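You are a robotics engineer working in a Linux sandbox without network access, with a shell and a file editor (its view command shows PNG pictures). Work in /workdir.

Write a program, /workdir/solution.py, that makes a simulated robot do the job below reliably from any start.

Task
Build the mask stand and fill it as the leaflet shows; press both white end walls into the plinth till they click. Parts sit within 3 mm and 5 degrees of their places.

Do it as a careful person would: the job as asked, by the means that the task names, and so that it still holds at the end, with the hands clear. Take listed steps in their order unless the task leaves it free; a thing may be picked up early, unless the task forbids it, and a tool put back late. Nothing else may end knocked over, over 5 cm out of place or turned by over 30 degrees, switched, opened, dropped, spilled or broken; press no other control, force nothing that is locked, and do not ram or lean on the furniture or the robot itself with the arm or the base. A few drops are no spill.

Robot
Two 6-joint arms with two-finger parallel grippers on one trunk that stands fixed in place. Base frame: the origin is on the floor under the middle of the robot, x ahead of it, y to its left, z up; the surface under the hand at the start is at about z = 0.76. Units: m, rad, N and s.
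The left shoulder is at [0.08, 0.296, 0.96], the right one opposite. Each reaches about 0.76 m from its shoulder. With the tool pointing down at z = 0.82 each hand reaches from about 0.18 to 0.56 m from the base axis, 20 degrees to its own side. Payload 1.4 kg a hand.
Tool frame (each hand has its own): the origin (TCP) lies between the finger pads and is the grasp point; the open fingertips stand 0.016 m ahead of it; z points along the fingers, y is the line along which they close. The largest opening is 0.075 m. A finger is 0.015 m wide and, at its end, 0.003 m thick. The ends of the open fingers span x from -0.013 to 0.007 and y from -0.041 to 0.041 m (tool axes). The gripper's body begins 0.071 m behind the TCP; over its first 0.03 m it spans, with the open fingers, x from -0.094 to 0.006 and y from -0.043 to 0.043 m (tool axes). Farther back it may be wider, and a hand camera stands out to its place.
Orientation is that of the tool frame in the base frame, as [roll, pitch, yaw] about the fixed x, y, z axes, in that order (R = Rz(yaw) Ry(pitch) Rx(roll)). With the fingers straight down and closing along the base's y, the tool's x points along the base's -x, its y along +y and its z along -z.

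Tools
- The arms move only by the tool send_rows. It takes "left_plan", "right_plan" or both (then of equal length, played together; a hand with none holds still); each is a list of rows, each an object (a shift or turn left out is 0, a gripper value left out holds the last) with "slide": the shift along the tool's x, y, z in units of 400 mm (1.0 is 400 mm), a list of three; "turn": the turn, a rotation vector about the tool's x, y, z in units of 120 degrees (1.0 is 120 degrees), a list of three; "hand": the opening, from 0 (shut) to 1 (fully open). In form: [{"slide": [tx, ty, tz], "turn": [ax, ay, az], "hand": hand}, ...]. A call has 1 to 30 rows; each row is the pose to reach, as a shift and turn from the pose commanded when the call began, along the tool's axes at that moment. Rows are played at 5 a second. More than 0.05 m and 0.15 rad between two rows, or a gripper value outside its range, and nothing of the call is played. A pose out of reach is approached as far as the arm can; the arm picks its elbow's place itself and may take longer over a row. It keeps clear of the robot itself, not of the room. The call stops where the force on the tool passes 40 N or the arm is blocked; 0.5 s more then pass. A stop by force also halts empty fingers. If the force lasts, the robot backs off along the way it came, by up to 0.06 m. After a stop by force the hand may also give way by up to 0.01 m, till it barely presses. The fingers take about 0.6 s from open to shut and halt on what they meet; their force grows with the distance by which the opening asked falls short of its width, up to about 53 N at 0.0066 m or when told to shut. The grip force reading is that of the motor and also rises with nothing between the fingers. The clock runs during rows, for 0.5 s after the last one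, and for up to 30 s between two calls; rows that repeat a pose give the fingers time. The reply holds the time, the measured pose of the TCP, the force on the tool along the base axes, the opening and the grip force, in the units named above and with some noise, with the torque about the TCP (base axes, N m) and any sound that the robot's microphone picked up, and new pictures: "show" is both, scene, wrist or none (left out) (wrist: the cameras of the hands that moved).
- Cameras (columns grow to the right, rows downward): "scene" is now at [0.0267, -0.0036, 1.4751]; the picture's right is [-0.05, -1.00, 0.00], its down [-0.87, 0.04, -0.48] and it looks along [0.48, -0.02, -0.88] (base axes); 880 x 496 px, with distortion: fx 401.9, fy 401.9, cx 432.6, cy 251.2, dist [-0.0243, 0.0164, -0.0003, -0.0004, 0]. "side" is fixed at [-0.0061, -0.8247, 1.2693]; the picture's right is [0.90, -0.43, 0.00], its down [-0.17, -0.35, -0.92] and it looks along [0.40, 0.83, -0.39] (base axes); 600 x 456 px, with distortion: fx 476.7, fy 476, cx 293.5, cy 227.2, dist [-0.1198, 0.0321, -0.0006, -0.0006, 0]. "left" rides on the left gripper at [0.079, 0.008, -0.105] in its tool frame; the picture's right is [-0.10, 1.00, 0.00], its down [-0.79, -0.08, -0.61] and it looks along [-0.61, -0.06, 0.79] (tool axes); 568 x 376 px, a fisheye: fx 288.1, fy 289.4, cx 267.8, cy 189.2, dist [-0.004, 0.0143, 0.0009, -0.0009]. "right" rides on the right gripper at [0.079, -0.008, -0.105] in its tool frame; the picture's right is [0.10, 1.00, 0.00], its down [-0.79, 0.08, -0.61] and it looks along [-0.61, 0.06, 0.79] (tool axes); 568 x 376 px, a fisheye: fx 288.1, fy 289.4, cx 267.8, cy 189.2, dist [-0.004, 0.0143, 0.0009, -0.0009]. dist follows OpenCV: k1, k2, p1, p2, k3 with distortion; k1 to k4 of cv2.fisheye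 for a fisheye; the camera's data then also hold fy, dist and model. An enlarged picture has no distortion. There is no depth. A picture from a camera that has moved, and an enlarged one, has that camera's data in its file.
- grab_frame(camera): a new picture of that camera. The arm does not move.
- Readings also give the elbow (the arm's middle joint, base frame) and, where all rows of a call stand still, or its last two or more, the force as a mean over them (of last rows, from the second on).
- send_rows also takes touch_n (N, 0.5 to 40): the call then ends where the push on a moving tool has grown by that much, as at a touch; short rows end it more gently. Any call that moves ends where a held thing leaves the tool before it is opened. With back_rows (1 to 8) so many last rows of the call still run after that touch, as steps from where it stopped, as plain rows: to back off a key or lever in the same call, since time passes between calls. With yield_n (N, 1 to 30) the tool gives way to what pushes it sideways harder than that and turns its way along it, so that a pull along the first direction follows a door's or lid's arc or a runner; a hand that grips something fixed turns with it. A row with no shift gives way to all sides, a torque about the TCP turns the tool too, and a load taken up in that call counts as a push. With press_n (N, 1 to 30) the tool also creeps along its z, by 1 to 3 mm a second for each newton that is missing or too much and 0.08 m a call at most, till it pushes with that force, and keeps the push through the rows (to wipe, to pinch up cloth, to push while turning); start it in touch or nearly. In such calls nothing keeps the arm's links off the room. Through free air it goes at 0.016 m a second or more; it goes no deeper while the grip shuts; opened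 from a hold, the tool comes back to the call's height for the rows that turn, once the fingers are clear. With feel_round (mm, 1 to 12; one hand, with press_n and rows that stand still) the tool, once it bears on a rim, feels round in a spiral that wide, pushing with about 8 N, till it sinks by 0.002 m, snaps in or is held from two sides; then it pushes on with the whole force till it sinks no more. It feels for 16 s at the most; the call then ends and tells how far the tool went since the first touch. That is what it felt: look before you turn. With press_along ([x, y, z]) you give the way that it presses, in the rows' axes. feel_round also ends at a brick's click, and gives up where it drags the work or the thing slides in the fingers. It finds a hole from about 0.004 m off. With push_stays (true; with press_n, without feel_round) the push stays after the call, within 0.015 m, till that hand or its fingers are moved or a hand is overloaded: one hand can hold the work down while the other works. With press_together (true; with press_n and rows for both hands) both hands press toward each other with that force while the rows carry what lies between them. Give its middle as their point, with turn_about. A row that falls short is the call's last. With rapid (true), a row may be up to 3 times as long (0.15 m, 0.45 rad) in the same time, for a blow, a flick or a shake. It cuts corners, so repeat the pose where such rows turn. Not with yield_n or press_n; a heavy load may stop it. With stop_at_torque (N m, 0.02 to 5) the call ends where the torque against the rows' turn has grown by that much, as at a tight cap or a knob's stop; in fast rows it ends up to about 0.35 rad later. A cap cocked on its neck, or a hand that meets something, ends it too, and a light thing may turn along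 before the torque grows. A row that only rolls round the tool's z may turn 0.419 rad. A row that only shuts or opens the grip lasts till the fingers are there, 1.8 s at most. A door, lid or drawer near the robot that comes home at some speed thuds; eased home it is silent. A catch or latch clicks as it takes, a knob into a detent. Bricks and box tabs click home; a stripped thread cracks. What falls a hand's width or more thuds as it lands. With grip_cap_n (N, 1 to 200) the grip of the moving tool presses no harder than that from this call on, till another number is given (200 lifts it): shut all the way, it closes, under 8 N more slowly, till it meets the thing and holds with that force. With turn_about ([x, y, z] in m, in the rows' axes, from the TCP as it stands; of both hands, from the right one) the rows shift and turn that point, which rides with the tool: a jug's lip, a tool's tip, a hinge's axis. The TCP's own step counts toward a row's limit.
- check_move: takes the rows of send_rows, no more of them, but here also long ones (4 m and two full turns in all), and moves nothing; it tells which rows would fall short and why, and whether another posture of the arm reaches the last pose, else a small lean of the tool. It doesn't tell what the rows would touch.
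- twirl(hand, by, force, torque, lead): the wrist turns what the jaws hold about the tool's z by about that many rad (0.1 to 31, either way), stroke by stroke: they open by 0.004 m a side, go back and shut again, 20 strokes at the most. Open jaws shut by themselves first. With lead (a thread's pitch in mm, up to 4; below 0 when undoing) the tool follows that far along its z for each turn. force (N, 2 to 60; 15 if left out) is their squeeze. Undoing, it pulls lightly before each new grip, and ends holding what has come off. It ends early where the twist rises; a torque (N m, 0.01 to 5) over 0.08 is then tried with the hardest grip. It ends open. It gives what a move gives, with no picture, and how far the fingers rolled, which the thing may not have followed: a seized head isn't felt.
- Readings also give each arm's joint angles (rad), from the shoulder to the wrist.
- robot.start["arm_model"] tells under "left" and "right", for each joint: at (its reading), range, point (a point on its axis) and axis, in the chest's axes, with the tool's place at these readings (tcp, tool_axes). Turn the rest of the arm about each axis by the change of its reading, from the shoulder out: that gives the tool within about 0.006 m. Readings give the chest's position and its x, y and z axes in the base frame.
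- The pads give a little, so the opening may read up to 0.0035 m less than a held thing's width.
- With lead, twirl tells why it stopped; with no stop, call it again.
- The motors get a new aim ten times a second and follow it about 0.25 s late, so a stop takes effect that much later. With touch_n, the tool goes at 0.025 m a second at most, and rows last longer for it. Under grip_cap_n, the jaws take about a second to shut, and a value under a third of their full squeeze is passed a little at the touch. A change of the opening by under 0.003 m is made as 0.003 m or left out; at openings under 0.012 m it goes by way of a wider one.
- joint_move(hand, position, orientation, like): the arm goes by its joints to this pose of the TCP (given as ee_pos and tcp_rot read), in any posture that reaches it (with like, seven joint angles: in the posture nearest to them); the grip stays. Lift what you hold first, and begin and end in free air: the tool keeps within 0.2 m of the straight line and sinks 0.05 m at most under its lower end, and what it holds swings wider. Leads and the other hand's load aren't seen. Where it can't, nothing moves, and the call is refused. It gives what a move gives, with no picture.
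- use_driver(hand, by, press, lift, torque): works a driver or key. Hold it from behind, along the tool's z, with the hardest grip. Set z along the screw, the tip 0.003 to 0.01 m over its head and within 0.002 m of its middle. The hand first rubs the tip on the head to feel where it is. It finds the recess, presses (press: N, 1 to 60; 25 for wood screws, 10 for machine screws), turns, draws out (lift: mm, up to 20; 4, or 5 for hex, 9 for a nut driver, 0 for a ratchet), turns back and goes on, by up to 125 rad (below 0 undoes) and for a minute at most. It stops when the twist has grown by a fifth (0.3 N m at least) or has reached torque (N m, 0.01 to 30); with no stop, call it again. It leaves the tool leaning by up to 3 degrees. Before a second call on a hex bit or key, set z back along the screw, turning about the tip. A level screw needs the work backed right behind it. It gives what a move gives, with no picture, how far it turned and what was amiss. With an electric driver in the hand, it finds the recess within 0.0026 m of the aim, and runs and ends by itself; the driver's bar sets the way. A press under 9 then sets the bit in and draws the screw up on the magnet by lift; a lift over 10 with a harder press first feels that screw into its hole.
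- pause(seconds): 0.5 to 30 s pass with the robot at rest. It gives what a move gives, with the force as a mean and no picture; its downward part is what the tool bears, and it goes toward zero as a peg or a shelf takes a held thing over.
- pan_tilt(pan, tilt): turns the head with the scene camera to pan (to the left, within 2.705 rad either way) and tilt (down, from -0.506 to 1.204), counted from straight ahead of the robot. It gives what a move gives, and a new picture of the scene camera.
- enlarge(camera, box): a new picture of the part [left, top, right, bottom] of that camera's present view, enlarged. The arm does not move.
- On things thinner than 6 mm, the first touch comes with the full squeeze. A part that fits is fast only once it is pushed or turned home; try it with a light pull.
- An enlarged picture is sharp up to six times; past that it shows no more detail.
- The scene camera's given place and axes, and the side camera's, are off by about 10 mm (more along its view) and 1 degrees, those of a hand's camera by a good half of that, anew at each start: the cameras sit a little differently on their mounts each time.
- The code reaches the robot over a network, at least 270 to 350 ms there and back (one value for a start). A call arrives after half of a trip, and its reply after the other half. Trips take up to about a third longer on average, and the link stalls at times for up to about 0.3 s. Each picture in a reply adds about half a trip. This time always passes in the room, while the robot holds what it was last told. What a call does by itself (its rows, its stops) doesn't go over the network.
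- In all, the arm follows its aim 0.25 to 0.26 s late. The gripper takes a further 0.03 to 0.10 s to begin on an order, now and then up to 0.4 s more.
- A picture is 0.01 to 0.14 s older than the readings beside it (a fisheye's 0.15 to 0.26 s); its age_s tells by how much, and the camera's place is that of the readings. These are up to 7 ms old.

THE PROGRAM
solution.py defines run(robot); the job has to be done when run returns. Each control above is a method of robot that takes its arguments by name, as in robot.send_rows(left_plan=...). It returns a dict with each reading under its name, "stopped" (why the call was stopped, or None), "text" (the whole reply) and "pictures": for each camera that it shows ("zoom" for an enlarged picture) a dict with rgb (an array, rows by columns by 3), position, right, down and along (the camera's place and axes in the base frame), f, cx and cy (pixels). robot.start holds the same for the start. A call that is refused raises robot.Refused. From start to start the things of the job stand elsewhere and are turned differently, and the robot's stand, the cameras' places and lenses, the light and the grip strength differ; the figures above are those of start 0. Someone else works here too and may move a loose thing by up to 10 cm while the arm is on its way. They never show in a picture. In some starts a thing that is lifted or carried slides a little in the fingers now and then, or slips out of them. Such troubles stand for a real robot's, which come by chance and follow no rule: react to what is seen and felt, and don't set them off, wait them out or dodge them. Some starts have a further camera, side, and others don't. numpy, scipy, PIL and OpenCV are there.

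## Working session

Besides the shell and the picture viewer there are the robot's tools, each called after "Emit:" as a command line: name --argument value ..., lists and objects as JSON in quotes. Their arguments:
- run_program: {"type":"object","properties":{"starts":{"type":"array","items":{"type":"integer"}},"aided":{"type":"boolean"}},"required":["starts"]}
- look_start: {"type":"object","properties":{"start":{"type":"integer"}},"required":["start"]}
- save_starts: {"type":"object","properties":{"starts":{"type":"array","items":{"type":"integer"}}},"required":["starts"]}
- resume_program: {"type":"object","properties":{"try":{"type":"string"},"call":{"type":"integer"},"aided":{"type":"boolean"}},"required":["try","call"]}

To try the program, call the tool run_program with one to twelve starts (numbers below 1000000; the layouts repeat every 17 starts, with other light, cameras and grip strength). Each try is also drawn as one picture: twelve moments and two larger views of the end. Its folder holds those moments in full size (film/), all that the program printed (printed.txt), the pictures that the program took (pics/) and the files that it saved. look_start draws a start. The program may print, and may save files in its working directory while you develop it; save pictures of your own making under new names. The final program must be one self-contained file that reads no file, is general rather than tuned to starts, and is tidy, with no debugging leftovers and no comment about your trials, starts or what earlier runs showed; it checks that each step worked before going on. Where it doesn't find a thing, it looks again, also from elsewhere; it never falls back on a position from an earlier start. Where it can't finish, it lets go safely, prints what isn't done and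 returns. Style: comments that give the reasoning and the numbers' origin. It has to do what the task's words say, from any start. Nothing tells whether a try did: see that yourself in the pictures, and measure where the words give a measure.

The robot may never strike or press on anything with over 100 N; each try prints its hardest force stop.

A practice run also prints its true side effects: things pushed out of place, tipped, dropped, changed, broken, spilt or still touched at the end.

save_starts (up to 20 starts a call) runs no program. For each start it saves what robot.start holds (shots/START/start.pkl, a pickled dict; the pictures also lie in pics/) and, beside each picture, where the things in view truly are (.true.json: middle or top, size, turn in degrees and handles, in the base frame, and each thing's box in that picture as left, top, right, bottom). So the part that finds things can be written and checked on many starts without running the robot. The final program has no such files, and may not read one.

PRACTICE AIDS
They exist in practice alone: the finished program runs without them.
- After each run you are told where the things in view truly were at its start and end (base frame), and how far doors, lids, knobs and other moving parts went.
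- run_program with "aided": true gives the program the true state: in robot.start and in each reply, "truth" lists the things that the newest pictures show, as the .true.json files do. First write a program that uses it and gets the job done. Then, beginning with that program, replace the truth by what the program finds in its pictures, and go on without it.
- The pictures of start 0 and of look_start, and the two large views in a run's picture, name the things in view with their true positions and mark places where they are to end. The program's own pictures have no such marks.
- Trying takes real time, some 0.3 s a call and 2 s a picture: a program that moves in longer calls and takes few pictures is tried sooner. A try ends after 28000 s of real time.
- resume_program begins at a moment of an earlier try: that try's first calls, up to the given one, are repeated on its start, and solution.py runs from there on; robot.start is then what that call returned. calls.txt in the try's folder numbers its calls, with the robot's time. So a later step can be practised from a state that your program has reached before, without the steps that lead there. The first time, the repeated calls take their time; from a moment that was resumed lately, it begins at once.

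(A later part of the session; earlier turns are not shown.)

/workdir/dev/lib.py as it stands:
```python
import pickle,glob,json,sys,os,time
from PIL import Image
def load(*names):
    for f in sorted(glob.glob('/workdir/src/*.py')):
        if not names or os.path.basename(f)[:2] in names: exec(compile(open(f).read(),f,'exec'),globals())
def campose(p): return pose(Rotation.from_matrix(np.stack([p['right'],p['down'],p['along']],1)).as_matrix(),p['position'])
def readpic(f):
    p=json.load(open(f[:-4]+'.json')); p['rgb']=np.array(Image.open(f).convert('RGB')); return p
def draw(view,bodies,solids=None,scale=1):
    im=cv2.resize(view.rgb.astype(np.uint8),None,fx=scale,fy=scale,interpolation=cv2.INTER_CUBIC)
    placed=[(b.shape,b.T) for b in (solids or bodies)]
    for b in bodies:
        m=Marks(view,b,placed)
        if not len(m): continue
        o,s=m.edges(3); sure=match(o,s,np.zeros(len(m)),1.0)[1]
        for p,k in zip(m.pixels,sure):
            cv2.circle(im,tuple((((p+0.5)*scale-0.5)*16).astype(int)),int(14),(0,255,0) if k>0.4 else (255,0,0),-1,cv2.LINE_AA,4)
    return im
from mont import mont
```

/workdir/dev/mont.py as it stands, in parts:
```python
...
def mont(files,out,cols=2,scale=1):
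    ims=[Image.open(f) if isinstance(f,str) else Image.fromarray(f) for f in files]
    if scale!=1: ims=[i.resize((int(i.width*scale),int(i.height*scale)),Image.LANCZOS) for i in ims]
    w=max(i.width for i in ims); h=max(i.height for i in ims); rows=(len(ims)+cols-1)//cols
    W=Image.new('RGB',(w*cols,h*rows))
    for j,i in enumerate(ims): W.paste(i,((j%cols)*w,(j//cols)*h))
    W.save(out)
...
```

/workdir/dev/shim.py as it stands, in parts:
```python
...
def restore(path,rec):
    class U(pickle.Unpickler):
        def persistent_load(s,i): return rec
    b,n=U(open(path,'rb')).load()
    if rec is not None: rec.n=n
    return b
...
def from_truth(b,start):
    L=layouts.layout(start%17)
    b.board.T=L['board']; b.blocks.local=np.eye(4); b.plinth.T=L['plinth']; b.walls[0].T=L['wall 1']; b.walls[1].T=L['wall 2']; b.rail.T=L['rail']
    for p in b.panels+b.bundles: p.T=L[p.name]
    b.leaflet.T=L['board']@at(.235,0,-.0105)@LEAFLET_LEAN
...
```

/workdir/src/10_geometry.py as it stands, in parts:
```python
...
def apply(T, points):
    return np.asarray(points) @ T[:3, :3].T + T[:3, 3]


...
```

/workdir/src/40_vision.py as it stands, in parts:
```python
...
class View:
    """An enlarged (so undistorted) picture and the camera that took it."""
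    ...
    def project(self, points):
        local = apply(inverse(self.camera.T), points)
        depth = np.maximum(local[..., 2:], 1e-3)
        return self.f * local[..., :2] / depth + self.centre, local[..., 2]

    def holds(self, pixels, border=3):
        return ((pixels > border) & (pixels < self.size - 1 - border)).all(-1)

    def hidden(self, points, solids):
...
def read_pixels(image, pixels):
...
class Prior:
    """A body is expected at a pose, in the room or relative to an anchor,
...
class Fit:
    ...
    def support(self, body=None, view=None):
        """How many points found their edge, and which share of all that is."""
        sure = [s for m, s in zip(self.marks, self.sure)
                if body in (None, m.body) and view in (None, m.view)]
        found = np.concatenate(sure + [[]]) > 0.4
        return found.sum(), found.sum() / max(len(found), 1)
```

Emit:
run_program --starts '[17,20,22,24,28,29,30,32,33,19,21,27]'

```text
start 17: the program ran to its end; ended at 17 s after 7 calls; force stops 0; side effects: none; picture: runs/020_start17/film.png
truly, at the start (base frame, m): green panel middle [0.25, 0.218, 0.794], turned -90.0 degrees; orange panel middle [0.305, 0.217, 0.8], turned -90.0 degrees; blue panel middle [0.36, 0.217, 0.806], turned -90.0 degrees; yellow mask bundle middle [0.453, 0.19, 0.813], turned -103.0 degrees; blue mask bundle middle [0.566, 0.182, 0.776], turned -90.0 degrees; header rail middle [0.511, -0.326, 0.793], turned -16.0 degrees; grooved end wall middle [0.305, -0.21, 0.836], turned -90.0 degrees; grooved end wall middle [0.321, -0.294, 0.836], turned -87.0 degrees; mask stand plinth middle [0.325, -0.03, 0.782], turned -90.0 degrees; grey parts board middle [0.365, -0.02, 0.773], turned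 -90.0 degrees; wet wipe pack middle [0.284, 0.488, 0.785], turned -40.0 degrees; wet wipe pack middle [0.452, 0.509, 0.836], turned -7.0 degrees; travel wipe sachet middle [0.303, 0.538, 0.815], turned -78.0 degrees; wet wipe pack middle [0.558, 0.462, 0.785], turned -4.0 degrees; wet wipe pack middle [0.364, 0.559, 0.785], turned -37.0 degrees; wet wipe pack middle [0.542, 0.565, 0.876], turned -88.0 degrees
truly, at the end (base frame, m): green panel middle [0.25, 0.218, 0.794], turned -90.0 degrees; orange panel middle [0.305, 0.217, 0.8], turned -90.0 degrees; blue panel middle [0.36, 0.217, 0.806], turned -90.0 degrees; yellow mask bundle middle [0.453, 0.19, 0.813], turned -103.0 degrees; blue mask bundle middle [0.566, 0.182, 0.776], turned -90.0 degrees; header rail middle [0.511, -0.326, 0.793], turned -16.0 degrees; grooved end wall middle [0.305, -0.21, 0.836], turned -90.0 degrees; grooved end wall middle [0.321, -0.294, 0.836], turned -87.0 degrees; travel wipe sachet middle [0.303, 0.538, 0.815], turned -78.0 degrees; wet wipe pack middle [0.284, 0.488, 0.785], turned -40.0 degrees; wet wipe pack middle [0.452, 0.509, 0.836], turned -7.0 degrees; wet wipe pack middle [0.364, 0.559, 0.785], turned -37.0 degrees; wet wipe pack middle [0.447, 0.648, 0.834], turned -165.0 degrees; wet wipe pack middle [0.542, 0.565, 0.876], turned -88.0 degrees; travel wipe sachet middle [0.233, 0.666, 0.766], turned -126.0 degrees; travel wipe sachet middle [0.253, 0.697, 0.778], turned -114.0 degrees

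start 20: the program ran to its end; ended at 14 s after 6 calls; force stops 0; side effects: none; picture: runs/020_start20/film.png
truly, at the start (base frame, m): green panel middle [0.3, 0.267, 0.794], turned -90.0 degrees; orange panel middle [0.355, 0.268, 0.8], turned -90.0 degrees; blue panel middle [0.41, 0.268, 0.806], turned -90.0 degrees; yellow mask bundle middle [0.495, 0.056, 0.813], turned 75.0 degrees; blue mask bundle middle [0.558, 0.324, 0.817], turned -98.0 degrees; header rail middle [0.606, -0.063, 0.766], turned 85.0 degrees; grooved end wall middle [0.355, -0.16, 0.836], turned -90.0 degrees; grooved end wall middle [0.355, -0.245, 0.836], turned -90.0 degrees; wet wipe pack middle [0.334, 0.538, 0.785], turned -40.0 degrees; kitchen scale tare button middle [0.554, -0.505, 0.779], slid to -0.0 (shut 0.0, open 0.002); travel wipe sachet middle [0.353, 0.588, 0.815], turned -78.0 degrees; mask stand plinth middle [0.375, 0.02, 0.782], turned -90.0 degrees; grey parts board middle [0.415, 0.03, 0.773], turned -90.0 degrees; wet wipe pack middle [0.502, 0.559, 0.836], turned -7.0 degrees; kitchen scale middle [0.64, -0.45, 0.769], turned -90.0 degrees; wet wipe pack middle [0.414, 0.609, 0.785], turned -37.0 degrees
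truly, at the end (base frame, m): green panel middle [0.3, 0.267, 0.794], turned -90.0 degrees; orange panel middle [0.355, 0.268, 0.8], turned -90.0 degrees; blue panel middle [0.41, 0.268, 0.806], turned -90.0 degrees; yellow mask bundle middle [0.495, 0.056, 0.813], turned 75.0 degrees; blue mask bundle middle [0.558, 0.324, 0.817], turned -98.0 degrees; header rail middle [0.606, -0.063, 0.766], turned 85.0 degrees; grooved end wall middle [0.355, -0.16, 0.836], turned -90.0 degrees; grooved end wall middle [0.355, -0.245, 0.836], turned -90.0 degrees; travel wipe sachet middle [0.353, 0.588, 0.815], turned -78.0 degrees; wet wipe pack middle [0.334, 0.538, 0.785], turned -40.0 degrees; wet wipe pack middle [0.502, 0.559, 0.836], turned -7.0 degrees; wet wipe pack middle [0.414, 0.609, 0.785], turned -37.0 degrees; travel wipe sachet middle [0.283, 0.716, 0.766], turned -126.0 degrees; travel wipe sachet middle [0.303, 0.747, 0.778], turned -114.0 degrees; wet wipe pack middle [0.497, 0.698, 0.834], turned -165.0 degrees; kitchen scale tare button middle [0.554, -0.505, 0.779], slid to -0.0 (shut 0.0, open 0.002)
truly, parts that move: kitchen scale tare button slides from 0 (shut) to 2 (open) mm: -0 at the start, -0 to -0 on the way, -0 at the end

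start 22: the program ran to its end; ended at 17 s after 7 calls; force stops 0; side effects: none; picture: runs/020_start22/film.png
truly, at the start (base frame, m): green panel middle [0.3, 0.217, 0.794], turned -90.0 degrees; orange panel middle [0.355, 0.217, 0.8], turned -90.0 degrees; blue panel middle [0.41, 0.217, 0.806], turned -90.0 degrees; yellow mask bundle middle [0.473, 0.215, 0.813], turned -90.0 degrees; blue mask bundle middle [0.62, 0.171, 0.782], turned -102.0 degrees; header rail middle [0.52, -0.23, 0.793], turned -90.0 degrees; grooved end wall middle [0.355, -0.21, 0.836], turned -90.0 degrees; grooved end wall middle [0.355, -0.295, 0.836], turned -90.0 degrees; mask stand plinth middle [0.375, -0.03, 0.782], turned -90.0 degrees; grey parts board middle [0.415, -0.02, 0.773], turned -90.0 degrees; wet wipe pack middle [0.334, 0.488, 0.785], turned -40.0 degrees; travel wipe sachet middle [0.353, 0.538, 0.815], turned -78.0 degrees; wet wipe pack middle [0.502, 0.509, 0.836], turned -7.0 degrees; wet wipe pack middle [0.414, 0.559, 0.785], turned -37.0 degrees; wet wipe pack middle [0.608, 0.462, 0.785], turned -4.0 degrees
truly, at the end (base frame, m): green panel middle [0.3, 0.217, 0.794], turned -90.0 degrees; orange panel middle [0.355, 0.217, 0.8], turned -90.0 degrees; blue panel middle [0.41, 0.217, 0.806], turned -90.0 degrees; yellow mask bundle middle [0.473, 0.215, 0.813], turned -90.0 degrees; blue mask bundle middle [0.62, 0.171, 0.782], turned -102.0 degrees; header rail middle [0.52, -0.23, 0.793], turned -90.0 degrees; grooved end wall middle [0.355, -0.21, 0.836], turned -90.0 degrees; grooved end wall middle [0.355, -0.295, 0.836], turned -90.0 degrees; travel wipe sachet middle [0.353, 0.538, 0.815], turned -78.0 degrees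; wet wipe pack middle [0.334, 0.488, 0.785], turned -40.0 degrees; wet wipe pack middle [0.414, 0.559, 0.785], turned -37.0 degrees; wet wipe pack middle [0.502, 0.509, 0.836], turned -7.0 degrees; travel wipe sachet middle [0.283, 0.666, 0.766], turned -126.0 degrees; travel wipe sachet middle [0.303, 0.697, 0.778], turned -114.0 degrees; wet wipe pack middle [0.497, 0.648, 0.834], turned -165.0 degrees; wet wipe pack middle [0.464, 0.656, 0.785], turned -33.0 degrees

start 24: the program ran to its end; ended at 18 s after 7 calls; force stops 0; side effects: none; picture: runs/020_start24/film.png
truly, at the start (base frame, m): green panel middle [0.25, 0.218, 0.794], turned -90.0 degrees; orange panel middle [0.305, 0.218, 0.8], turned -90.0 degrees; blue panel middle [0.36, 0.217, 0.806], turned -90.0 degrees; yellow mask bundle middle [0.468, -0.076, 0.813], turned -137.0 degrees; blue mask bundle middle [0.503, 0.2, 0.817], turned 50.0 degrees; header rail middle [0.36, -0.337, 0.793], turned 177.0 degrees; grooved end wall middle [0.305, -0.21, 0.836], turned -90.0 degrees; grooved end wall middle [0.333, -0.294, 0.836], turned -89.0 degrees; mask stand plinth middle [0.325, -0.03, 0.782], turned -90.0 degrees; grey parts board middle [0.365, -0.02, 0.773], turned -90.0 degrees; wet wipe pack middle [0.284, 0.488, 0.785], turned -40.0 degrees; wet wipe pack middle [0.452, 0.509, 0.836], turned -7.0 degrees; travel wipe sachet middle [0.303, 0.538, 0.815], turned -78.0 degrees; wet wipe pack middle [0.364, 0.559, 0.785], turned -37.0 degrees; wet wipe pack middle [0.558, 0.462, 0.785], turned -4.0 degrees; wet wipe pack middle [0.542, 0.565, 0.876], turned -88.0 degrees
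truly, at the end (base frame, m): green panel middle [0.25, 0.218, 0.794], turned -90.0 degrees; orange panel middle [0.305, 0.218, 0.8], turned -90.0 degrees; blue panel middle [0.36, 0.217, 0.806], turned -90.0 degrees; yellow mask bundle middle [0.468, -0.076, 0.813], turned -137.0 degrees; blue mask bundle middle [0.503, 0.2, 0.817], turned 50.0 degrees; header rail middle [0.36, -0.337, 0.793], turned 177.0 degrees; grooved end wall middle [0.305, -0.21, 0.836], turned -90.0 degrees; grooved end wall middle [0.333, -0.294, 0.836], turned -89.0 degrees; travel wipe sachet middle [0.303, 0.538, 0.815], turned -78.0 degrees; wet wipe pack middle [0.284, 0.488, 0.785], turned -40.0 degrees; wet wipe pack middle [0.452, 0.509, 0.836], turned -7.0 degrees; wet wipe pack middle [0.364, 0.559, 0.785], turned -37.0 degrees; wet wipe pack middle [0.447, 0.648, 0.834], turned -165.0 degrees; wet wipe pack middle [0.542, 0.565, 0.876], turned -88.0 degrees; travel wipe sachet middle [0.233, 0.666, 0.766], turned -126.0 degrees; travel wipe sachet middle [0.253, 0.697, 0.778], turned -114.0 degrees

start 28: the program ran to its end; ended at 9 s after 4 calls; force stops 0; side effects: none; picture: runs/020_start28/film.png
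truly, at the start (base frame, m): green panel middle [0.4, 0.167, 0.794], turned -90.0 degrees; orange panel middle [0.455, 0.167, 0.8], turned -90.0 degrees; blue panel middle [0.51, 0.167, 0.806], turned -90.0 degrees; yellow mask bundle middle [0.576, 0.219, 0.813], turned 97.0 degrees; blue mask bundle middle [0.637, 0.165, 0.817], turned -90.0 degrees; header rail middle [0.697, -0.185, 0.773], turned 106.0 degrees; grooved end wall middle [0.455, -0.26, 0.836], turned -90.0 degrees; grooved end wall middle [0.455, -0.345, 0.836], turned -90.0 degrees; wet wipe pack middle [0.434, 0.438, 0.785], turned -40.0 degrees; mask stand plinth middle [0.475, -0.08, 0.782], turned -90.0 degrees; grey parts board middle [0.515, -0.07, 0.773], turned -90.0 degrees; travel wipe sachet middle [0.453, 0.488, 0.815], turned -78.0 degrees
truly, at the end (base frame, m): green panel middle [0.4, 0.167, 0.794], turned -90.0 degrees; orange panel middle [0.455, 0.167, 0.8], turned -90.0 degrees; blue panel middle [0.51, 0.167, 0.806], turned -90.0 degrees; yellow mask bundle middle [0.576, 0.219, 0.813], turned 97.0 degrees; blue mask bundle middle [0.637, 0.165, 0.817], turned -90.0 degrees; header rail middle [0.697, -0.185, 0.773], turned 106.0 degrees; grooved end wall middle [0.455, -0.26, 0.836], turned -90.0 degrees; grooved end wall middle [0.455, -0.345, 0.836], turned -90.0 degrees; travel wipe sachet middle [0.453, 0.488, 0.815], turned -78.0 degrees; wet wipe pack middle [0.434, 0.438, 0.785], turned -40.0 degrees; travel wipe sachet middle [0.383, 0.616, 0.766], turned -126.0 degrees; travel wipe sachet middle [0.403, 0.647, 0.778], turned -114.0 degrees; wet wipe pack middle [0.514, 0.509, 0.785], turned -37.0 degrees; wet wipe pack middle [0.602, 0.459, 0.836], turned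 -7.0 degrees; wet wipe pack middle [0.597, 0.598, 0.834], turned -165.0 degrees; wet wipe pack middle [0.564, 0.606, 0.785], turned -33.0 degrees

start 29: the program ran to its end; ended at 17 s after 7 calls; force stops 0; side effects: none; picture: runs/020_start29/film.png
truly, at the start (base frame, m): green panel middle [0.3, 0.218, 0.794], turned -90.0 degrees; orange panel middle [0.355, 0.218, 0.8], turned -90.0 degrees; blue panel middle [0.41, 0.218, 0.806], turned -90.0 degrees; yellow mask bundle middle [0.612, 0.022, 0.784], turned -91.0 degrees; blue mask bundle middle [0.499, 0.218, 0.817], turned -111.0 degrees; header rail middle [0.607, -0.22, 0.766], turned 85.0 degrees; grooved end wall middle [0.355, -0.21, 0.836], turned -90.0 degrees; grooved end wall middle [0.355, -0.295, 0.836], turned -90.0 degrees; mask stand plinth middle [0.375, -0.03, 0.782], turned -90.0 degrees; grey parts board middle [0.415, -0.02, 0.773], turned -90.0 degrees; wet wipe pack middle [0.334, 0.488, 0.785], turned -40.0 degrees; travel wipe sachet middle [0.353, 0.538, 0.815], turned -78.0 degrees; wet wipe pack middle [0.502, 0.509, 0.836], turned -7.0 degrees; wet wipe pack middle [0.414, 0.559, 0.785], turned -37.0 degrees; wet wipe pack middle [0.608, 0.462, 0.785], turned -4.0 degrees; wet wipe pack middle [0.592, 0.565, 0.876], turned -88.0 degrees
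truly, at the end (base frame, m): green panel middle [0.3, 0.218, 0.794], turned -90.0 degrees; orange panel middle [0.355, 0.218, 0.8], turned -90.0 degrees; blue panel middle [0.41, 0.218, 0.806], turned -90.0 degrees; yellow mask bundle middle [0.612, 0.022, 0.784], turned -91.0 degrees; blue mask bundle middle [0.499, 0.218, 0.817], turned -111.0 degrees; header rail middle [0.607, -0.22, 0.766], turned 85.0 degrees; grooved end wall middle [0.355, -0.21, 0.836], turned -90.0 degrees; grooved end wall middle [0.355, -0.295, 0.836], turned -90.0 degrees; travel wipe sachet middle [0.353, 0.538, 0.815], turned -78.0 degrees; wet wipe pack middle [0.334, 0.488, 0.785], turned -40.0 degrees; wet wipe pack middle [0.414, 0.559, 0.785], turned -37.0 degrees; wet wipe pack middle [0.502, 0.509, 0.836], turned -7.0 degrees; travel wipe sachet middle [0.283, 0.666, 0.766], turned -126.0 degrees; travel wipe sachet middle [0.303, 0.697, 0.778], turned -114.0 degrees; wet wipe pack middle [0.497, 0.648, 0.834], turned -165.0 degrees; wet wipe pack middle [0.464, 0.656, 0.785], turned -33.0 degrees

start 30: the program ran to its end; ended at 17 s after 7 calls; force stops 0; side effects: none; picture: runs/020_start30/film.png
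truly, at the start (base frame, m): green panel middle [0.25, 0.267, 0.794], turned -90.0 degrees; orange panel middle [0.305, 0.267, 0.8], turned -90.0 degrees; blue panel middle [0.36, 0.267, 0.806], turned -90.0 degrees; yellow mask bundle middle [0.447, 0.244, 0.813], turned 69.0 degrees; blue mask bundle middle [0.57, 0.271, 0.79], turned 87.0 degrees; header rail middle [0.413, -0.248, 0.793], turned 92.0 degrees; grooved end wall middle [0.305, -0.16, 0.836], turned -90.0 degrees; grooved end wall middle [0.305, -0.245, 0.836], turned -90.0 degrees; mask stand plinth middle [0.325, 0.02, 0.782], turned -90.0 degrees; grey parts board middle [0.365, 0.03, 0.773], turned -90.0 degrees; wet wipe pack middle [0.284, 0.538, 0.785], turned -40.0 degrees; travel wipe sachet middle [0.303, 0.588, 0.815], turned -78.0 degrees; wet wipe pack middle [0.452, 0.559, 0.836], turned -7.0 degrees; wet wipe pack middle [0.364, 0.609, 0.785], turned -37.0 degrees; wet wipe pack middle [0.558, 0.512, 0.785], turned -4.0 degrees; wet wipe pack middle [0.542, 0.615, 0.876], turned -88.0 degrees
truly, at the end (base frame, m): green panel middle [0.25, 0.267, 0.794], turned -90.0 degrees; orange panel middle [0.305, 0.267, 0.8], turned -90.0 degrees; blue panel middle [0.36, 0.267, 0.806], turned -90.0 degrees; yellow mask bundle middle [0.447, 0.244, 0.813], turned 69.0 degrees; blue mask bundle middle [0.57, 0.271, 0.79], turned 87.0 degrees; header rail middle [0.413, -0.248, 0.793], turned 92.0 degrees; grooved end wall middle [0.305, -0.16, 0.836], turned -90.0 degrees; grooved end wall middle [0.305, -0.245, 0.836], turned -90.0 degrees; travel wipe sachet middle [0.303, 0.588, 0.815], turned -78.0 degrees; wet wipe pack middle [0.284, 0.538, 0.785], turned -40.0 degrees; wet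 wipe pack middle [0.452, 0.559, 0.836], turned -7.0 degrees; wet wipe pack middle [0.364, 0.609, 0.785], turned -37.0 degrees; wet wipe pack middle [0.542, 0.615, 0.876], turned -88.0 degrees; kitchen scale tare button middle [0.504, -0.505, 0.779], slid to -0.0 (shut 0.0, open 0.002); wet wipe pack middle [0.447, 0.698, 0.834], turned -165.0 degrees; travel wipe sachet middle [0.233, 0.716, 0.766], turned -126.0 degrees
truly, parts that move: kitchen scale tare button slides from 0 (shut) to 2 (open) mm: -0 at the start, -0 to -0 on the way, -0 at the end

start 32: the program ran to its end; ended at 14 s after 6 calls; force stops 0; side effects: none; picture: runs/020_start32/film.png
truly, at the start (base frame, m): green panel middle [0.4, 0.317, 0.794], turned -90.0 degrees; orange panel middle [0.455, 0.317, 0.8], turned -90.0 degrees; blue panel middle [0.51, 0.318, 0.806], turned -90.0 degrees; yellow mask bundle middle [0.708, 0.13, 0.789], turned -90.0 degrees; blue mask bundle middle [0.654, 0.405, 0.817], turned -85.0 degrees; header rail middle [0.535, -0.258, 0.793], turned -14.0 degrees; grooved end wall middle [0.455, -0.11, 0.836], turned -90.0 degrees; grooved end wall middle [0.455, -0.195, 0.836], turned -90.0 degrees; mask stand plinth middle [0.475, 0.07, 0.782], turned -90.0 degrees; grey parts board middle [0.515, 0.08, 0.773], turned -90.0 degrees; kitchen scale tare button middle [0.654, -0.455, 0.779], slid to -0.0 (shut 0.0, open 0.002); wet wipe pack middle [0.434, 0.588, 0.785], turned -40.0 degrees; packing card middle [0.6, -0.61, 0.76], turned -86.0 degrees; travel wipe sachet middle [0.453, 0.638, 0.815], turned -78.0 degrees
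truly, at the end (base frame, m): green panel middle [0.4, 0.317, 0.794], turned -90.0 degrees; orange panel middle [0.455, 0.317, 0.8], turned -90.0 degrees; blue panel middle [0.51, 0.318, 0.806], turned -90.0 degrees; yellow mask bundle middle [0.708, 0.13, 0.789], turned -90.0 degrees; blue mask bundle middle [0.654, 0.405, 0.817], turned -85.0 degrees; header rail middle [0.535, -0.258, 0.793], turned -14.0 degrees; grooved end wall middle [0.455, -0.11, 0.836], turned -90.0 degrees; grooved end wall middle [0.455, -0.195, 0.836], turned -90.0 degrees; wet wipe pack middle [0.434, 0.588, 0.785], turned -40.0 degrees; travel wipe sachet middle [0.453, 0.638, 0.815], turned -78.0 degrees; wet wipe pack middle [0.514, 0.659, 0.785], turned -37.0 degrees; wet wipe pack middle [0.602, 0.609, 0.836], turned -7.0 degrees; travel wipe sachet middle [0.383, 0.766, 0.766], turned -126.0 degrees; travel wipe sachet middle [0.403, 0.797, 0.778], turned -114.0 degrees
truly, parts that move: kitchen scale tare button slides from 0 (shut) to 2 (open) mm: -0 at the start, -0 to -0 on the way, -0 at the end

start 33: the program ran to its end; ended at 18 s after 7 calls; force stops 0; side effects: none; picture: runs/020_start33/film.png
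truly, at the start (base frame, m): green panel middle [0.25, 0.317, 0.794], turned -90.0 degrees; orange panel middle [0.305, 0.317, 0.8], turned -90.0 degrees; blue panel middle [0.36, 0.317, 0.806], turned -90.0 degrees; yellow mask bundle middle [0.423, 0.315, 0.813], turned -90.0 degrees; blue mask bundle middle [0.589, 0.372, 0.782], turned -114.0 degrees; header rail middle [0.562, -0.152, 0.766], turned 82.0 degrees; grooved end wall middle [0.305, -0.11, 0.836], turned -90.0 degrees; grooved end wall middle [0.305, -0.195, 0.836], turned -90.0 degrees; mask stand plinth middle [0.325, 0.07, 0.782], turned -90.0 degrees; grey parts board middle [0.365, 0.08, 0.773], turned -90.0 degrees; wet wipe pack middle [0.284, 0.588, 0.785], turned -40.0 degrees; travel wipe sachet middle [0.303, 0.638, 0.815], turned -78.0 degrees; wet wipe pack middle [0.452, 0.609, 0.836], turned -7.0 degrees; wet wipe pack middle [0.364, 0.659, 0.785], turned -37.0 degrees; wet wipe pack middle [0.558, 0.562, 0.785], turned -4.0 degrees
truly, at the end (base frame, m): green panel middle [0.25, 0.317, 0.794], turned -90.0 degrees; orange panel middle [0.305, 0.317, 0.8], turned -90.0 degrees; blue panel middle [0.36, 0.317, 0.806], turned -90.0 degrees; yellow mask bundle middle [0.423, 0.315, 0.813], turned -90.0 degrees; blue mask bundle middle [0.589, 0.372, 0.782], turned -114.0 degrees; header rail middle [0.562, -0.152, 0.766], turned 82.0 degrees; grooved end wall middle [0.305, -0.11, 0.836], turned -90.0 degrees; grooved end wall middle [0.305, -0.195, 0.836], turned -90.0 degrees; wet wipe pack middle [0.284, 0.588, 0.785], turned -40.0 degrees; travel wipe sachet middle [0.303, 0.638, 0.815], turned -78.0 degrees; wet wipe pack middle [0.452, 0.609, 0.836], turned -7.0 degrees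; wet wipe pack middle [0.364, 0.659, 0.785], turned -37.0 degrees; kitchen scale tare button middle [0.504, -0.455, 0.779], slid to -0.0 (shut 0.0, open 0.002); packing card middle [0.45, -0.61, 0.76], turned -86.0 degrees; wet wipe pack middle [0.542, 0.665, 0.876], turned -87.0 degrees; wet wipe pack middle [0.447, 0.748, 0.834], turned -165.0 degrees
truly, parts that move: kitchen scale tare button slides from 0 (shut) to 2 (open) mm: -0 at the start, -0 to -0 on the way, -0 at the end

start 19: the program ran to its end; ended at 14 s after 6 calls; force stops 0; side effects: none; picture: runs/020_start19/film.png
truly, at the start (base frame, m): green panel middle [0.35, 0.267, 0.794], turned -90.0 degrees; orange panel middle [0.405, 0.267, 0.8], turned -90.0 degrees; blue panel middle [0.46, 0.267, 0.806], turned -90.0 degrees; yellow mask bundle middle [0.617, 0.044, 0.813], turned 60.0 degrees; blue mask bundle middle [0.603, 0.323, 0.817], turned -112.0 degrees; header rail middle [0.509, -0.284, 0.793], turned -179.0 degrees; grooved end wall middle [0.405, -0.16, 0.836], turned -90.0 degrees; grooved end wall middle [0.405, -0.245, 0.836], turned -90.0 degrees; mask stand plinth middle [0.425, 0.02, 0.782], turned -90.0 degrees; grey parts board middle [0.465, 0.03, 0.773], turned -90.0 degrees; kitchen scale tare button middle [0.604, -0.505, 0.779], slid to -0.0 (shut 0.0, open 0.002); wet wipe pack middle [0.384, 0.538, 0.785], turned -40.0 degrees; travel wipe sachet middle [0.403, 0.588, 0.815], turned -78.0 degrees; packing card middle [0.55, -0.66, 0.76], turned -86.0 degrees; wet wipe pack middle [0.552, 0.559, 0.836], turned -7.0 degrees; kitchen scale middle [0.69, -0.45, 0.769], turned -90.0 degrees
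truly, at the end (base frame, m): green panel middle [0.35, 0.267, 0.794], turned -90.0 degrees; orange panel middle [0.405, 0.267, 0.8], turned -90.0 degrees; blue panel middle [0.46, 0.267, 0.806], turned -90.0 degrees; yellow mask bundle middle [0.617, 0.044, 0.813], turned 60.0 degrees; blue mask bundle middle [0.603, 0.323, 0.817], turned -112.0 degrees; header rail middle [0.509, -0.284, 0.793], turned -179.0 degrees; grooved end wall middle [0.405, -0.16, 0.836], turned -90.0 degrees; grooved end wall middle [0.405, -0.245, 0.836], turned -90.0 degrees; travel wipe sachet middle [0.403, 0.588, 0.815], turned -78.0 degrees; wet wipe pack middle [0.384, 0.538, 0.785], turned -40.0 degrees; wet wipe pack middle [0.464, 0.609, 0.785], turned -37.0 degrees; wet wipe pack middle [0.552, 0.559, 0.836], turned -7.0 degrees; travel wipe sachet middle [0.333, 0.716, 0.766], turned -126.0 degrees; travel wipe sachet middle [0.353, 0.747, 0.778], turned -114.0 degrees; wet wipe pack middle [0.547, 0.698, 0.834], turned -165.0 degrees; kitchen scale tare button middle [0.604, -0.505, 0.779], slid to -0.0 (shut 0.0, open 0.002)
truly, parts that move: kitchen scale tare button slides from 0 (shut) to 2 (open) mm: -0 at the start, -0 to -0 on the way, -0 at the end

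start 21: the program ran to its end; ended at 14 s after 6 calls; force stops 0; side effects: none; picture: runs/020_start21/film.png
truly, at the start (base frame, m): green panel middle [0.4, 0.267, 0.794], turned -90.0 degrees; orange panel middle [0.455, 0.267, 0.8], turned -90.0 degrees; blue panel middle [0.51, 0.268, 0.806], turned -90.0 degrees; yellow mask bundle middle [0.573, 0.265, 0.813], turned -90.0 degrees; blue mask bundle middle [0.653, 0.167, 0.817], turned 68.0 degrees; header rail middle [0.361, -0.144, 0.793], turned 91.0 degrees; grooved end wall middle [0.455, -0.16, 0.836], turned -90.0 degrees; grooved end wall middle [0.455, -0.245, 0.836], turned -90.0 degrees; mask stand plinth middle [0.475, 0.02, 0.782], turned -90.0 degrees; grey parts board middle [0.515, 0.03, 0.773], turned -90.0 degrees; wet wipe pack middle [0.434, 0.538, 0.785], turned -40.0 degrees; travel wipe sachet middle [0.453, 0.588, 0.815], turned -78.0 degrees; kitchen scale tare button middle [0.654, -0.505, 0.779], slid to -0.0 (shut 0.0, open 0.002)
truly, at the end (base frame, m): green panel middle [0.4, 0.267, 0.794], turned -90.0 degrees; orange panel middle [0.455, 0.267, 0.8], turned -90.0 degrees; blue panel middle [0.51, 0.268, 0.806], turned -90.0 degrees; yellow mask bundle middle [0.573, 0.265, 0.813], turned -90.0 degrees; blue mask bundle middle [0.653, 0.167, 0.817], turned 68.0 degrees; header rail middle [0.361, -0.144, 0.793], turned 91.0 degrees; grooved end wall middle [0.455, -0.16, 0.836], turned -90.0 degrees; grooved end wall middle [0.455, -0.245, 0.836], turned -90.0 degrees; wet wipe pack middle [0.434, 0.538, 0.785], turned -40.0 degrees; travel wipe sachet middle [0.453, 0.588, 0.815], turned -78.0 degrees; wet wipe pack middle [0.514, 0.609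, 0.785], turned -37.0 degrees; travel wipe sachet middle [0.383, 0.716, 0.766], turned -126.0 degrees; wet wipe pack middle [0.602, 0.559, 0.836], turned -7.0 degrees; travel wipe sachet middle [0.403, 0.747, 0.778], turned -114.0 degrees; wet wipe pack middle [0.597, 0.698, 0.834], turned -165.0 degrees; wet wipe pack middle [0.564, 0.706, 0.785], turned -33.0 degrees
truly, parts that move: kitchen scale tare button slides from 0 (shut) to 2 (open) mm: -0 at the start, -0 to -0 on the way, -0 at the end

start 27: the program ran to its end; ended at 17 s after 6 calls; force stops 0; side effects: none; picture: runs/020_start27/film.png
truly, at the start (base frame, m): green panel middle [0.35, 0.167, 0.794], turned -90.0 degrees; orange panel middle [0.405, 0.167, 0.8], turned -90.0 degrees; blue panel middle [0.46, 0.167, 0.806], turned -90.0 degrees; yellow mask bundle middle [0.523, 0.165, 0.813], turned -90.0 degrees; blue mask bundle middle [0.611, 0.063, 0.817], turned 93.0 degrees; header rail middle [0.325, -0.274, 0.793], turned -92.0 degrees; grooved end wall middle [0.405, -0.26, 0.836], turned -90.0 degrees; grooved end wall middle [0.405, -0.345, 0.836], turned -90.0 degrees; mask stand plinth middle [0.425, -0.08, 0.782], turned -90.0 degrees; grey parts board middle [0.465, -0.07, 0.773], turned -90.0 degrees; wet wipe pack middle [0.384, 0.438, 0.785], turned -40.0 degrees; travel wipe sachet middle [0.403, 0.488, 0.815], turned -78.0 degrees; wet wipe pack middle [0.552, 0.459, 0.836], turned -7.0 degrees
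truly, at the end (base frame, m): green panel middle [0.35, 0.167, 0.794], turned -90.0 degrees; orange panel middle [0.405, 0.167, 0.8], turned -90.0 degrees; blue panel middle [0.46, 0.167, 0.806], turned -90.0 degrees; yellow mask bundle middle [0.523, 0.165, 0.813], turned -90.0 degrees; blue mask bundle middle [0.611, 0.063, 0.817], turned 93.0 degrees; header rail middle [0.325, -0.274, 0.793], turned -92.0 degrees; grooved end wall middle [0.405, -0.26, 0.836], turned -90.0 degrees; grooved end wall middle [0.405, -0.345, 0.836], turned -90.0 degrees; travel wipe sachet middle [0.403, 0.488, 0.815], turned -78.0 degrees; wet wipe pack middle [0.384, 0.438, 0.785], turned -40.0 degrees; travel wipe sachet middle [0.333, 0.616, 0.766], turned -126.0 degrees; wet wipe pack middle [0.464, 0.509, 0.785], turned -37.0 degrees; travel wipe sachet middle [0.353, 0.647, 0.778], turned -114.0 degrees; wet wipe pack middle [0.552, 0.459, 0.836], turned -7.0 degrees; wet wipe pack middle [0.547, 0.598, 0.834], turned -165.0 degrees; wet wipe pack middle [0.514, 0.606, 0.785], turned -33.0 degrees
```

```bash
cd /workdir/dev; cat > s1.py <<'E'
from shim import *
STARTS=[17,19,20,21,22,24,27,28,29,30,32,33]
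def get(s):
    b=restore(f'/workdir/runs/020_start{s}/cp_views.pkl',None)
    vs=[]
    for v in b.views:
        w=View(dict(f=v.f,cx=v.centre[0]+.5,cy=v.centre[1]+.5,rgb=v.rgb),b.head); w.blockers=v.blockers; vs.append(w)
    return b,vs
if __name__=='__main__':
    mont([get(s)[1][1].rgb.astype(np.uint8) for s in (29,32,33,21)],'/workdir/v/a.png',2,.85)
E
python3 s1.py
```

```text
(no output)
```

View /workdir/v/a.png

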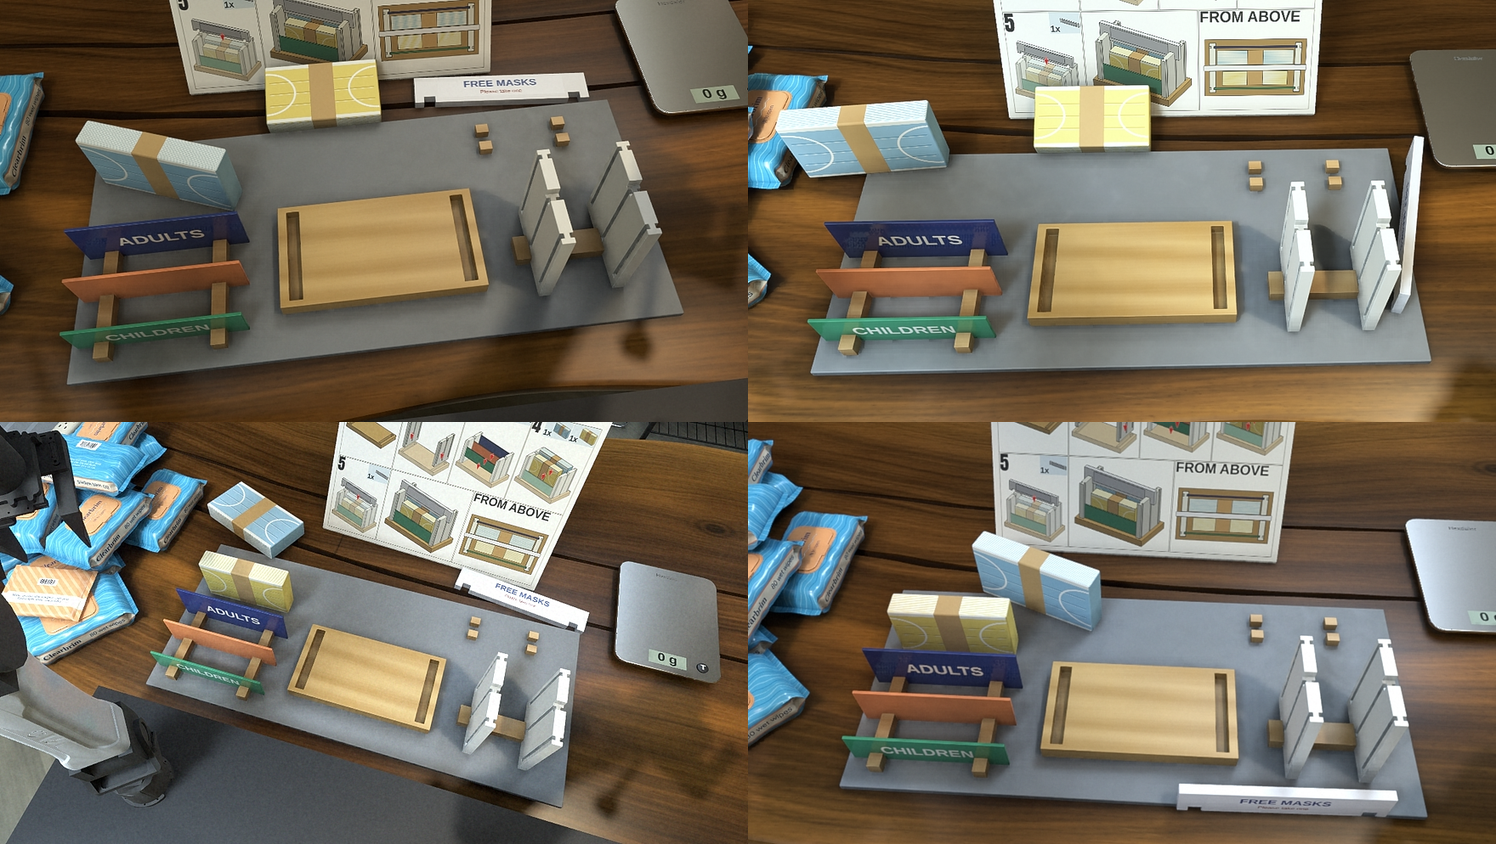

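```bash
cd /workdir/dev; cat > s2.py <<'E'
from s1 import *
D={}
for s in STARTS:
    b,vs=get(s); from_truth(b,s); b.leaflet.T=None; v=vs[1]
    Fit([v],b.things,b.things,[b.head],[Prior(b.head,b.head.T,10,1)],200); f=Fit([v],b.things,b.things,[b.head],[Prior(b.head,b.head.T,2,.3)],50)
    rng=np.random.default_rng(0); placed=[(t.shape,t.T) for t in b.things]
    img=np.log(cv2.GaussianBlur(v.rgb,(0,0),1.5)+4)
    def sample(t,axis,sign,n=300):
        p=t.shape.low+t.shape.size*rng.uniform(.08,.92,(n,3)); p[:,axis]=(t.shape.high if sign>0 else t.shape.low)[axis]+sign*3e-4
        p=apply(t.T,p); px=v.project(p)[0]; ok=v.holds(px)&~v.hidden(p,placed)
        return read_pixels(img,px[ok]) if ok.sum()>10 else np.zeros((0,3))
    ref=np.median(sample(b.board,2,1,1000),0); print(s,np.exp(ref).round(),'%.2f'%f.support()[1],end=' | ')
    for t in b.things:
        if t is b.blocks: continue
        for ax in range(3):
            for sg in(-1,1):
                c=sample(t,ax,sg)-ref
                if len(c): D.setdefault((t.name.replace('left ','').replace('right ',''),ax),[]).append(np.c_[c[:,0]-c[:,1],c[:,2]-c[:,1],c[:,1]])
print()
for k,c in D.items():
    c=np.vstack(c); print(k,len(c),*[np.percentile(c[:,i],[10,30,50,70,90]) for i in range(3)])
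E
python3 s2.py
```

```text
17 [111. 112. 110.] 0.86 | 19 [140. 140. 137.] 0.83 | 20 [97. 93. 90.] 0.85 | 21 [121. 130. 139.] 0.85 | 22 [114. 113. 112.] 0.85 | 24 [136. 134. 130.] 0.85 | 27 [160. 157. 150.] 0.83 | 28 [144. 142. 138.] 0.85 | 29 [110. 109. 102.] 0.85 | 30 [131. 136. 136.] 0.86 | 32 [130. 136. 136.] 0.87 | 33 [131. 137. 140.] 0.84 | 
('board', 0) 3508 [0.05 0.09 0.12 0.16 0.22] [-0.2  -0.13 -0.09 -0.06 -0.02] [-1.29 -0.98 -0.79 -0.62 -0.38]
('board', 2) 1912 [-0.03 -0.01 -0.    0.01  0.03] [-0.05 -0.01  0.01  0.02  0.03] [-0.38 -0.14  0.02  0.11  0.19]
('plinth', 0) 3600 [0.1  0.16 0.19 0.21 0.23] [-0.45 -0.42 -0.37 -0.29 -0.16] [-0.44 -0.3  -0.2  -0.12 -0.03]
('plinth', 2) 3600 [0.15 0.18 0.19 0.2  0.22] [-0.44 -0.4  -0.38 -0.35 -0.33] [0.15 0.3  0.35 0.39 0.44]
('wall', 0) 7137 [-0.02  0.    0.01  0.03  0.05] [-0.06 -0.05 -0.04 -0.02  0.01] [-0.13  0.05  0.16  0.24  0.37]
('wall', 1) 7200 [-0.02  0.    0.01  0.03  0.04] [-0.06 -0.05 -0.03 -0.02  0.  ] [-0.14  0.06  0.2   0.29  0.43]
('wall', 2) 7200 [-0.02  0.    0.01  0.03  0.05] [-0.06 -0.03 -0.02 -0.    0.02] [0.25 0.46 0.59 0.64 0.69]
('blue panel', 0) 3491 [-0.15 -0.1  -0.05  0.01  0.1 ] [0.12 0.33 0.42 0.48 0.55] [-1.14 -1.   -0.88 -0.72 -0.31]
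('blue panel', 1) 3629 [-0.02 -0.01  0.    0.01  0.02] [0.05 0.07 0.1  0.12 0.17] [-0.66 -0.56 -0.51 -0.46 -0.38]
('blue panel', 2) 3600 [-0.12 -0.09 -0.07 -0.05 -0.  ] [0.23 0.32 0.37 0.41 0.45] [-0.65 -0.59 -0.55 -0.49 -0.38]
('orange panel', 0) 3394 [0.44 0.47 0.49 0.5  0.53] [-0.48 -0.44 -0.41 -0.38 -0.34] [-0.62 -0.49 -0.4  -0.29 -0.16]
('orange panel', 1) 3613 [0.19 0.24 0.27 0.3  0.35] [-0.25 -0.19 -0.17 -0.14 -0.1 ] [-0.48 -0.42 -0.38 -0.35 -0.3 ]
('orange panel', 2) 3600 [0.35 0.39 0.42 0.44 0.47] [-0.41 -0.38 -0.36 -0.33 -0.29] [-0.15 -0.08 -0.04  0.01  0.12]
('green panel', 0) 3383 [-0.54 -0.39 -0.31 -0.23 -0.14] [-0.33 -0.25 -0.19 -0.14 -0.1 ] [-0.54 -0.36 -0.22 -0.09  0.09]
('green panel', 1) 3600 [-0.27 -0.2  -0.16 -0.13 -0.09] [-0.18 -0.14 -0.12 -0.1  -0.07] [-0.43 -0.37 -0.33 -0.3  -0.25]
('green panel', 2) 3600 [-0.62 -0.57 -0.53 -0.48 -0.4 ] [-0.3  -0.27 -0.25 -0.23 -0.2 ] [-0.16 -0.07 -0.02  0.05  0.15]
('yellow bundle', 0) 3574 [0.04 0.07 0.1  0.13 0.19] [-0.59 -0.52 -0.42 -0.37 -0.3 ] [-0.27 -0.05  0.1   0.29  0.61]
('yellow bundle', 1) 3361 [0.11 0.12 0.13 0.15 0.16] [-0.67 -0.62 -0.57 -0.51 -0.41] [-0.19 -0.03  0.06  0.11  0.2 ]
('yellow bundle', 2) 3425 [-0.02  0.01  0.03  0.07  0.17] [-0.34 -0.17 -0.14 -0.12 -0.07] [-0.    0.45  0.56  0.61  0.65]
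('blue bundle', 0) 3443 [-0.22 -0.19 -0.16 -0.1   0.19] [-0.38  0.02  0.06  0.08  0.11] [-0.18  0.03  0.17  0.35  0.51]
('blue bundle', 1) 3338 [-0.19 -0.18 -0.16 -0.14 -0.08] [-0.02  0.02  0.03  0.04  0.06] [-0.35 -0.16 -0.07 -0.    0.1 ]
('blue bundle', 2) 3306 [-0.06 -0.04 -0.02  0.02  0.18] [-0.35 -0.09 -0.02  0.01  0.03] [-0.15  0.3   0.49  0.57  0.63]
('header rail', 0) 3045 [-0.02 -0.    0.02  0.04  0.06] [-0.02 -0.01  0.01  0.02  0.06] [-0.24 -0.    0.19  0.57  0.73]
('header rail', 1) 2985 [-0.04 -0.01  0.    0.02  0.05] [-0.02  0.    0.02  0.03  0.06] [-0.32  0.03  0.14  0.23  0.33]
('header rail', 2) 3260 [-0.    0.01  0.02  0.04  0.07] [-0.06 -0.01  0.    0.01  0.03] [-0.21  0.13  0.46  0.61  0.66]
('plinth', 1) 127 [0.11 0.13 0.14 0.15 0.17] [-0.32 -0.28 -0.25 -0.24 -0.22] [-0.21 -0.1  -0.03  0.02  0.07]
```

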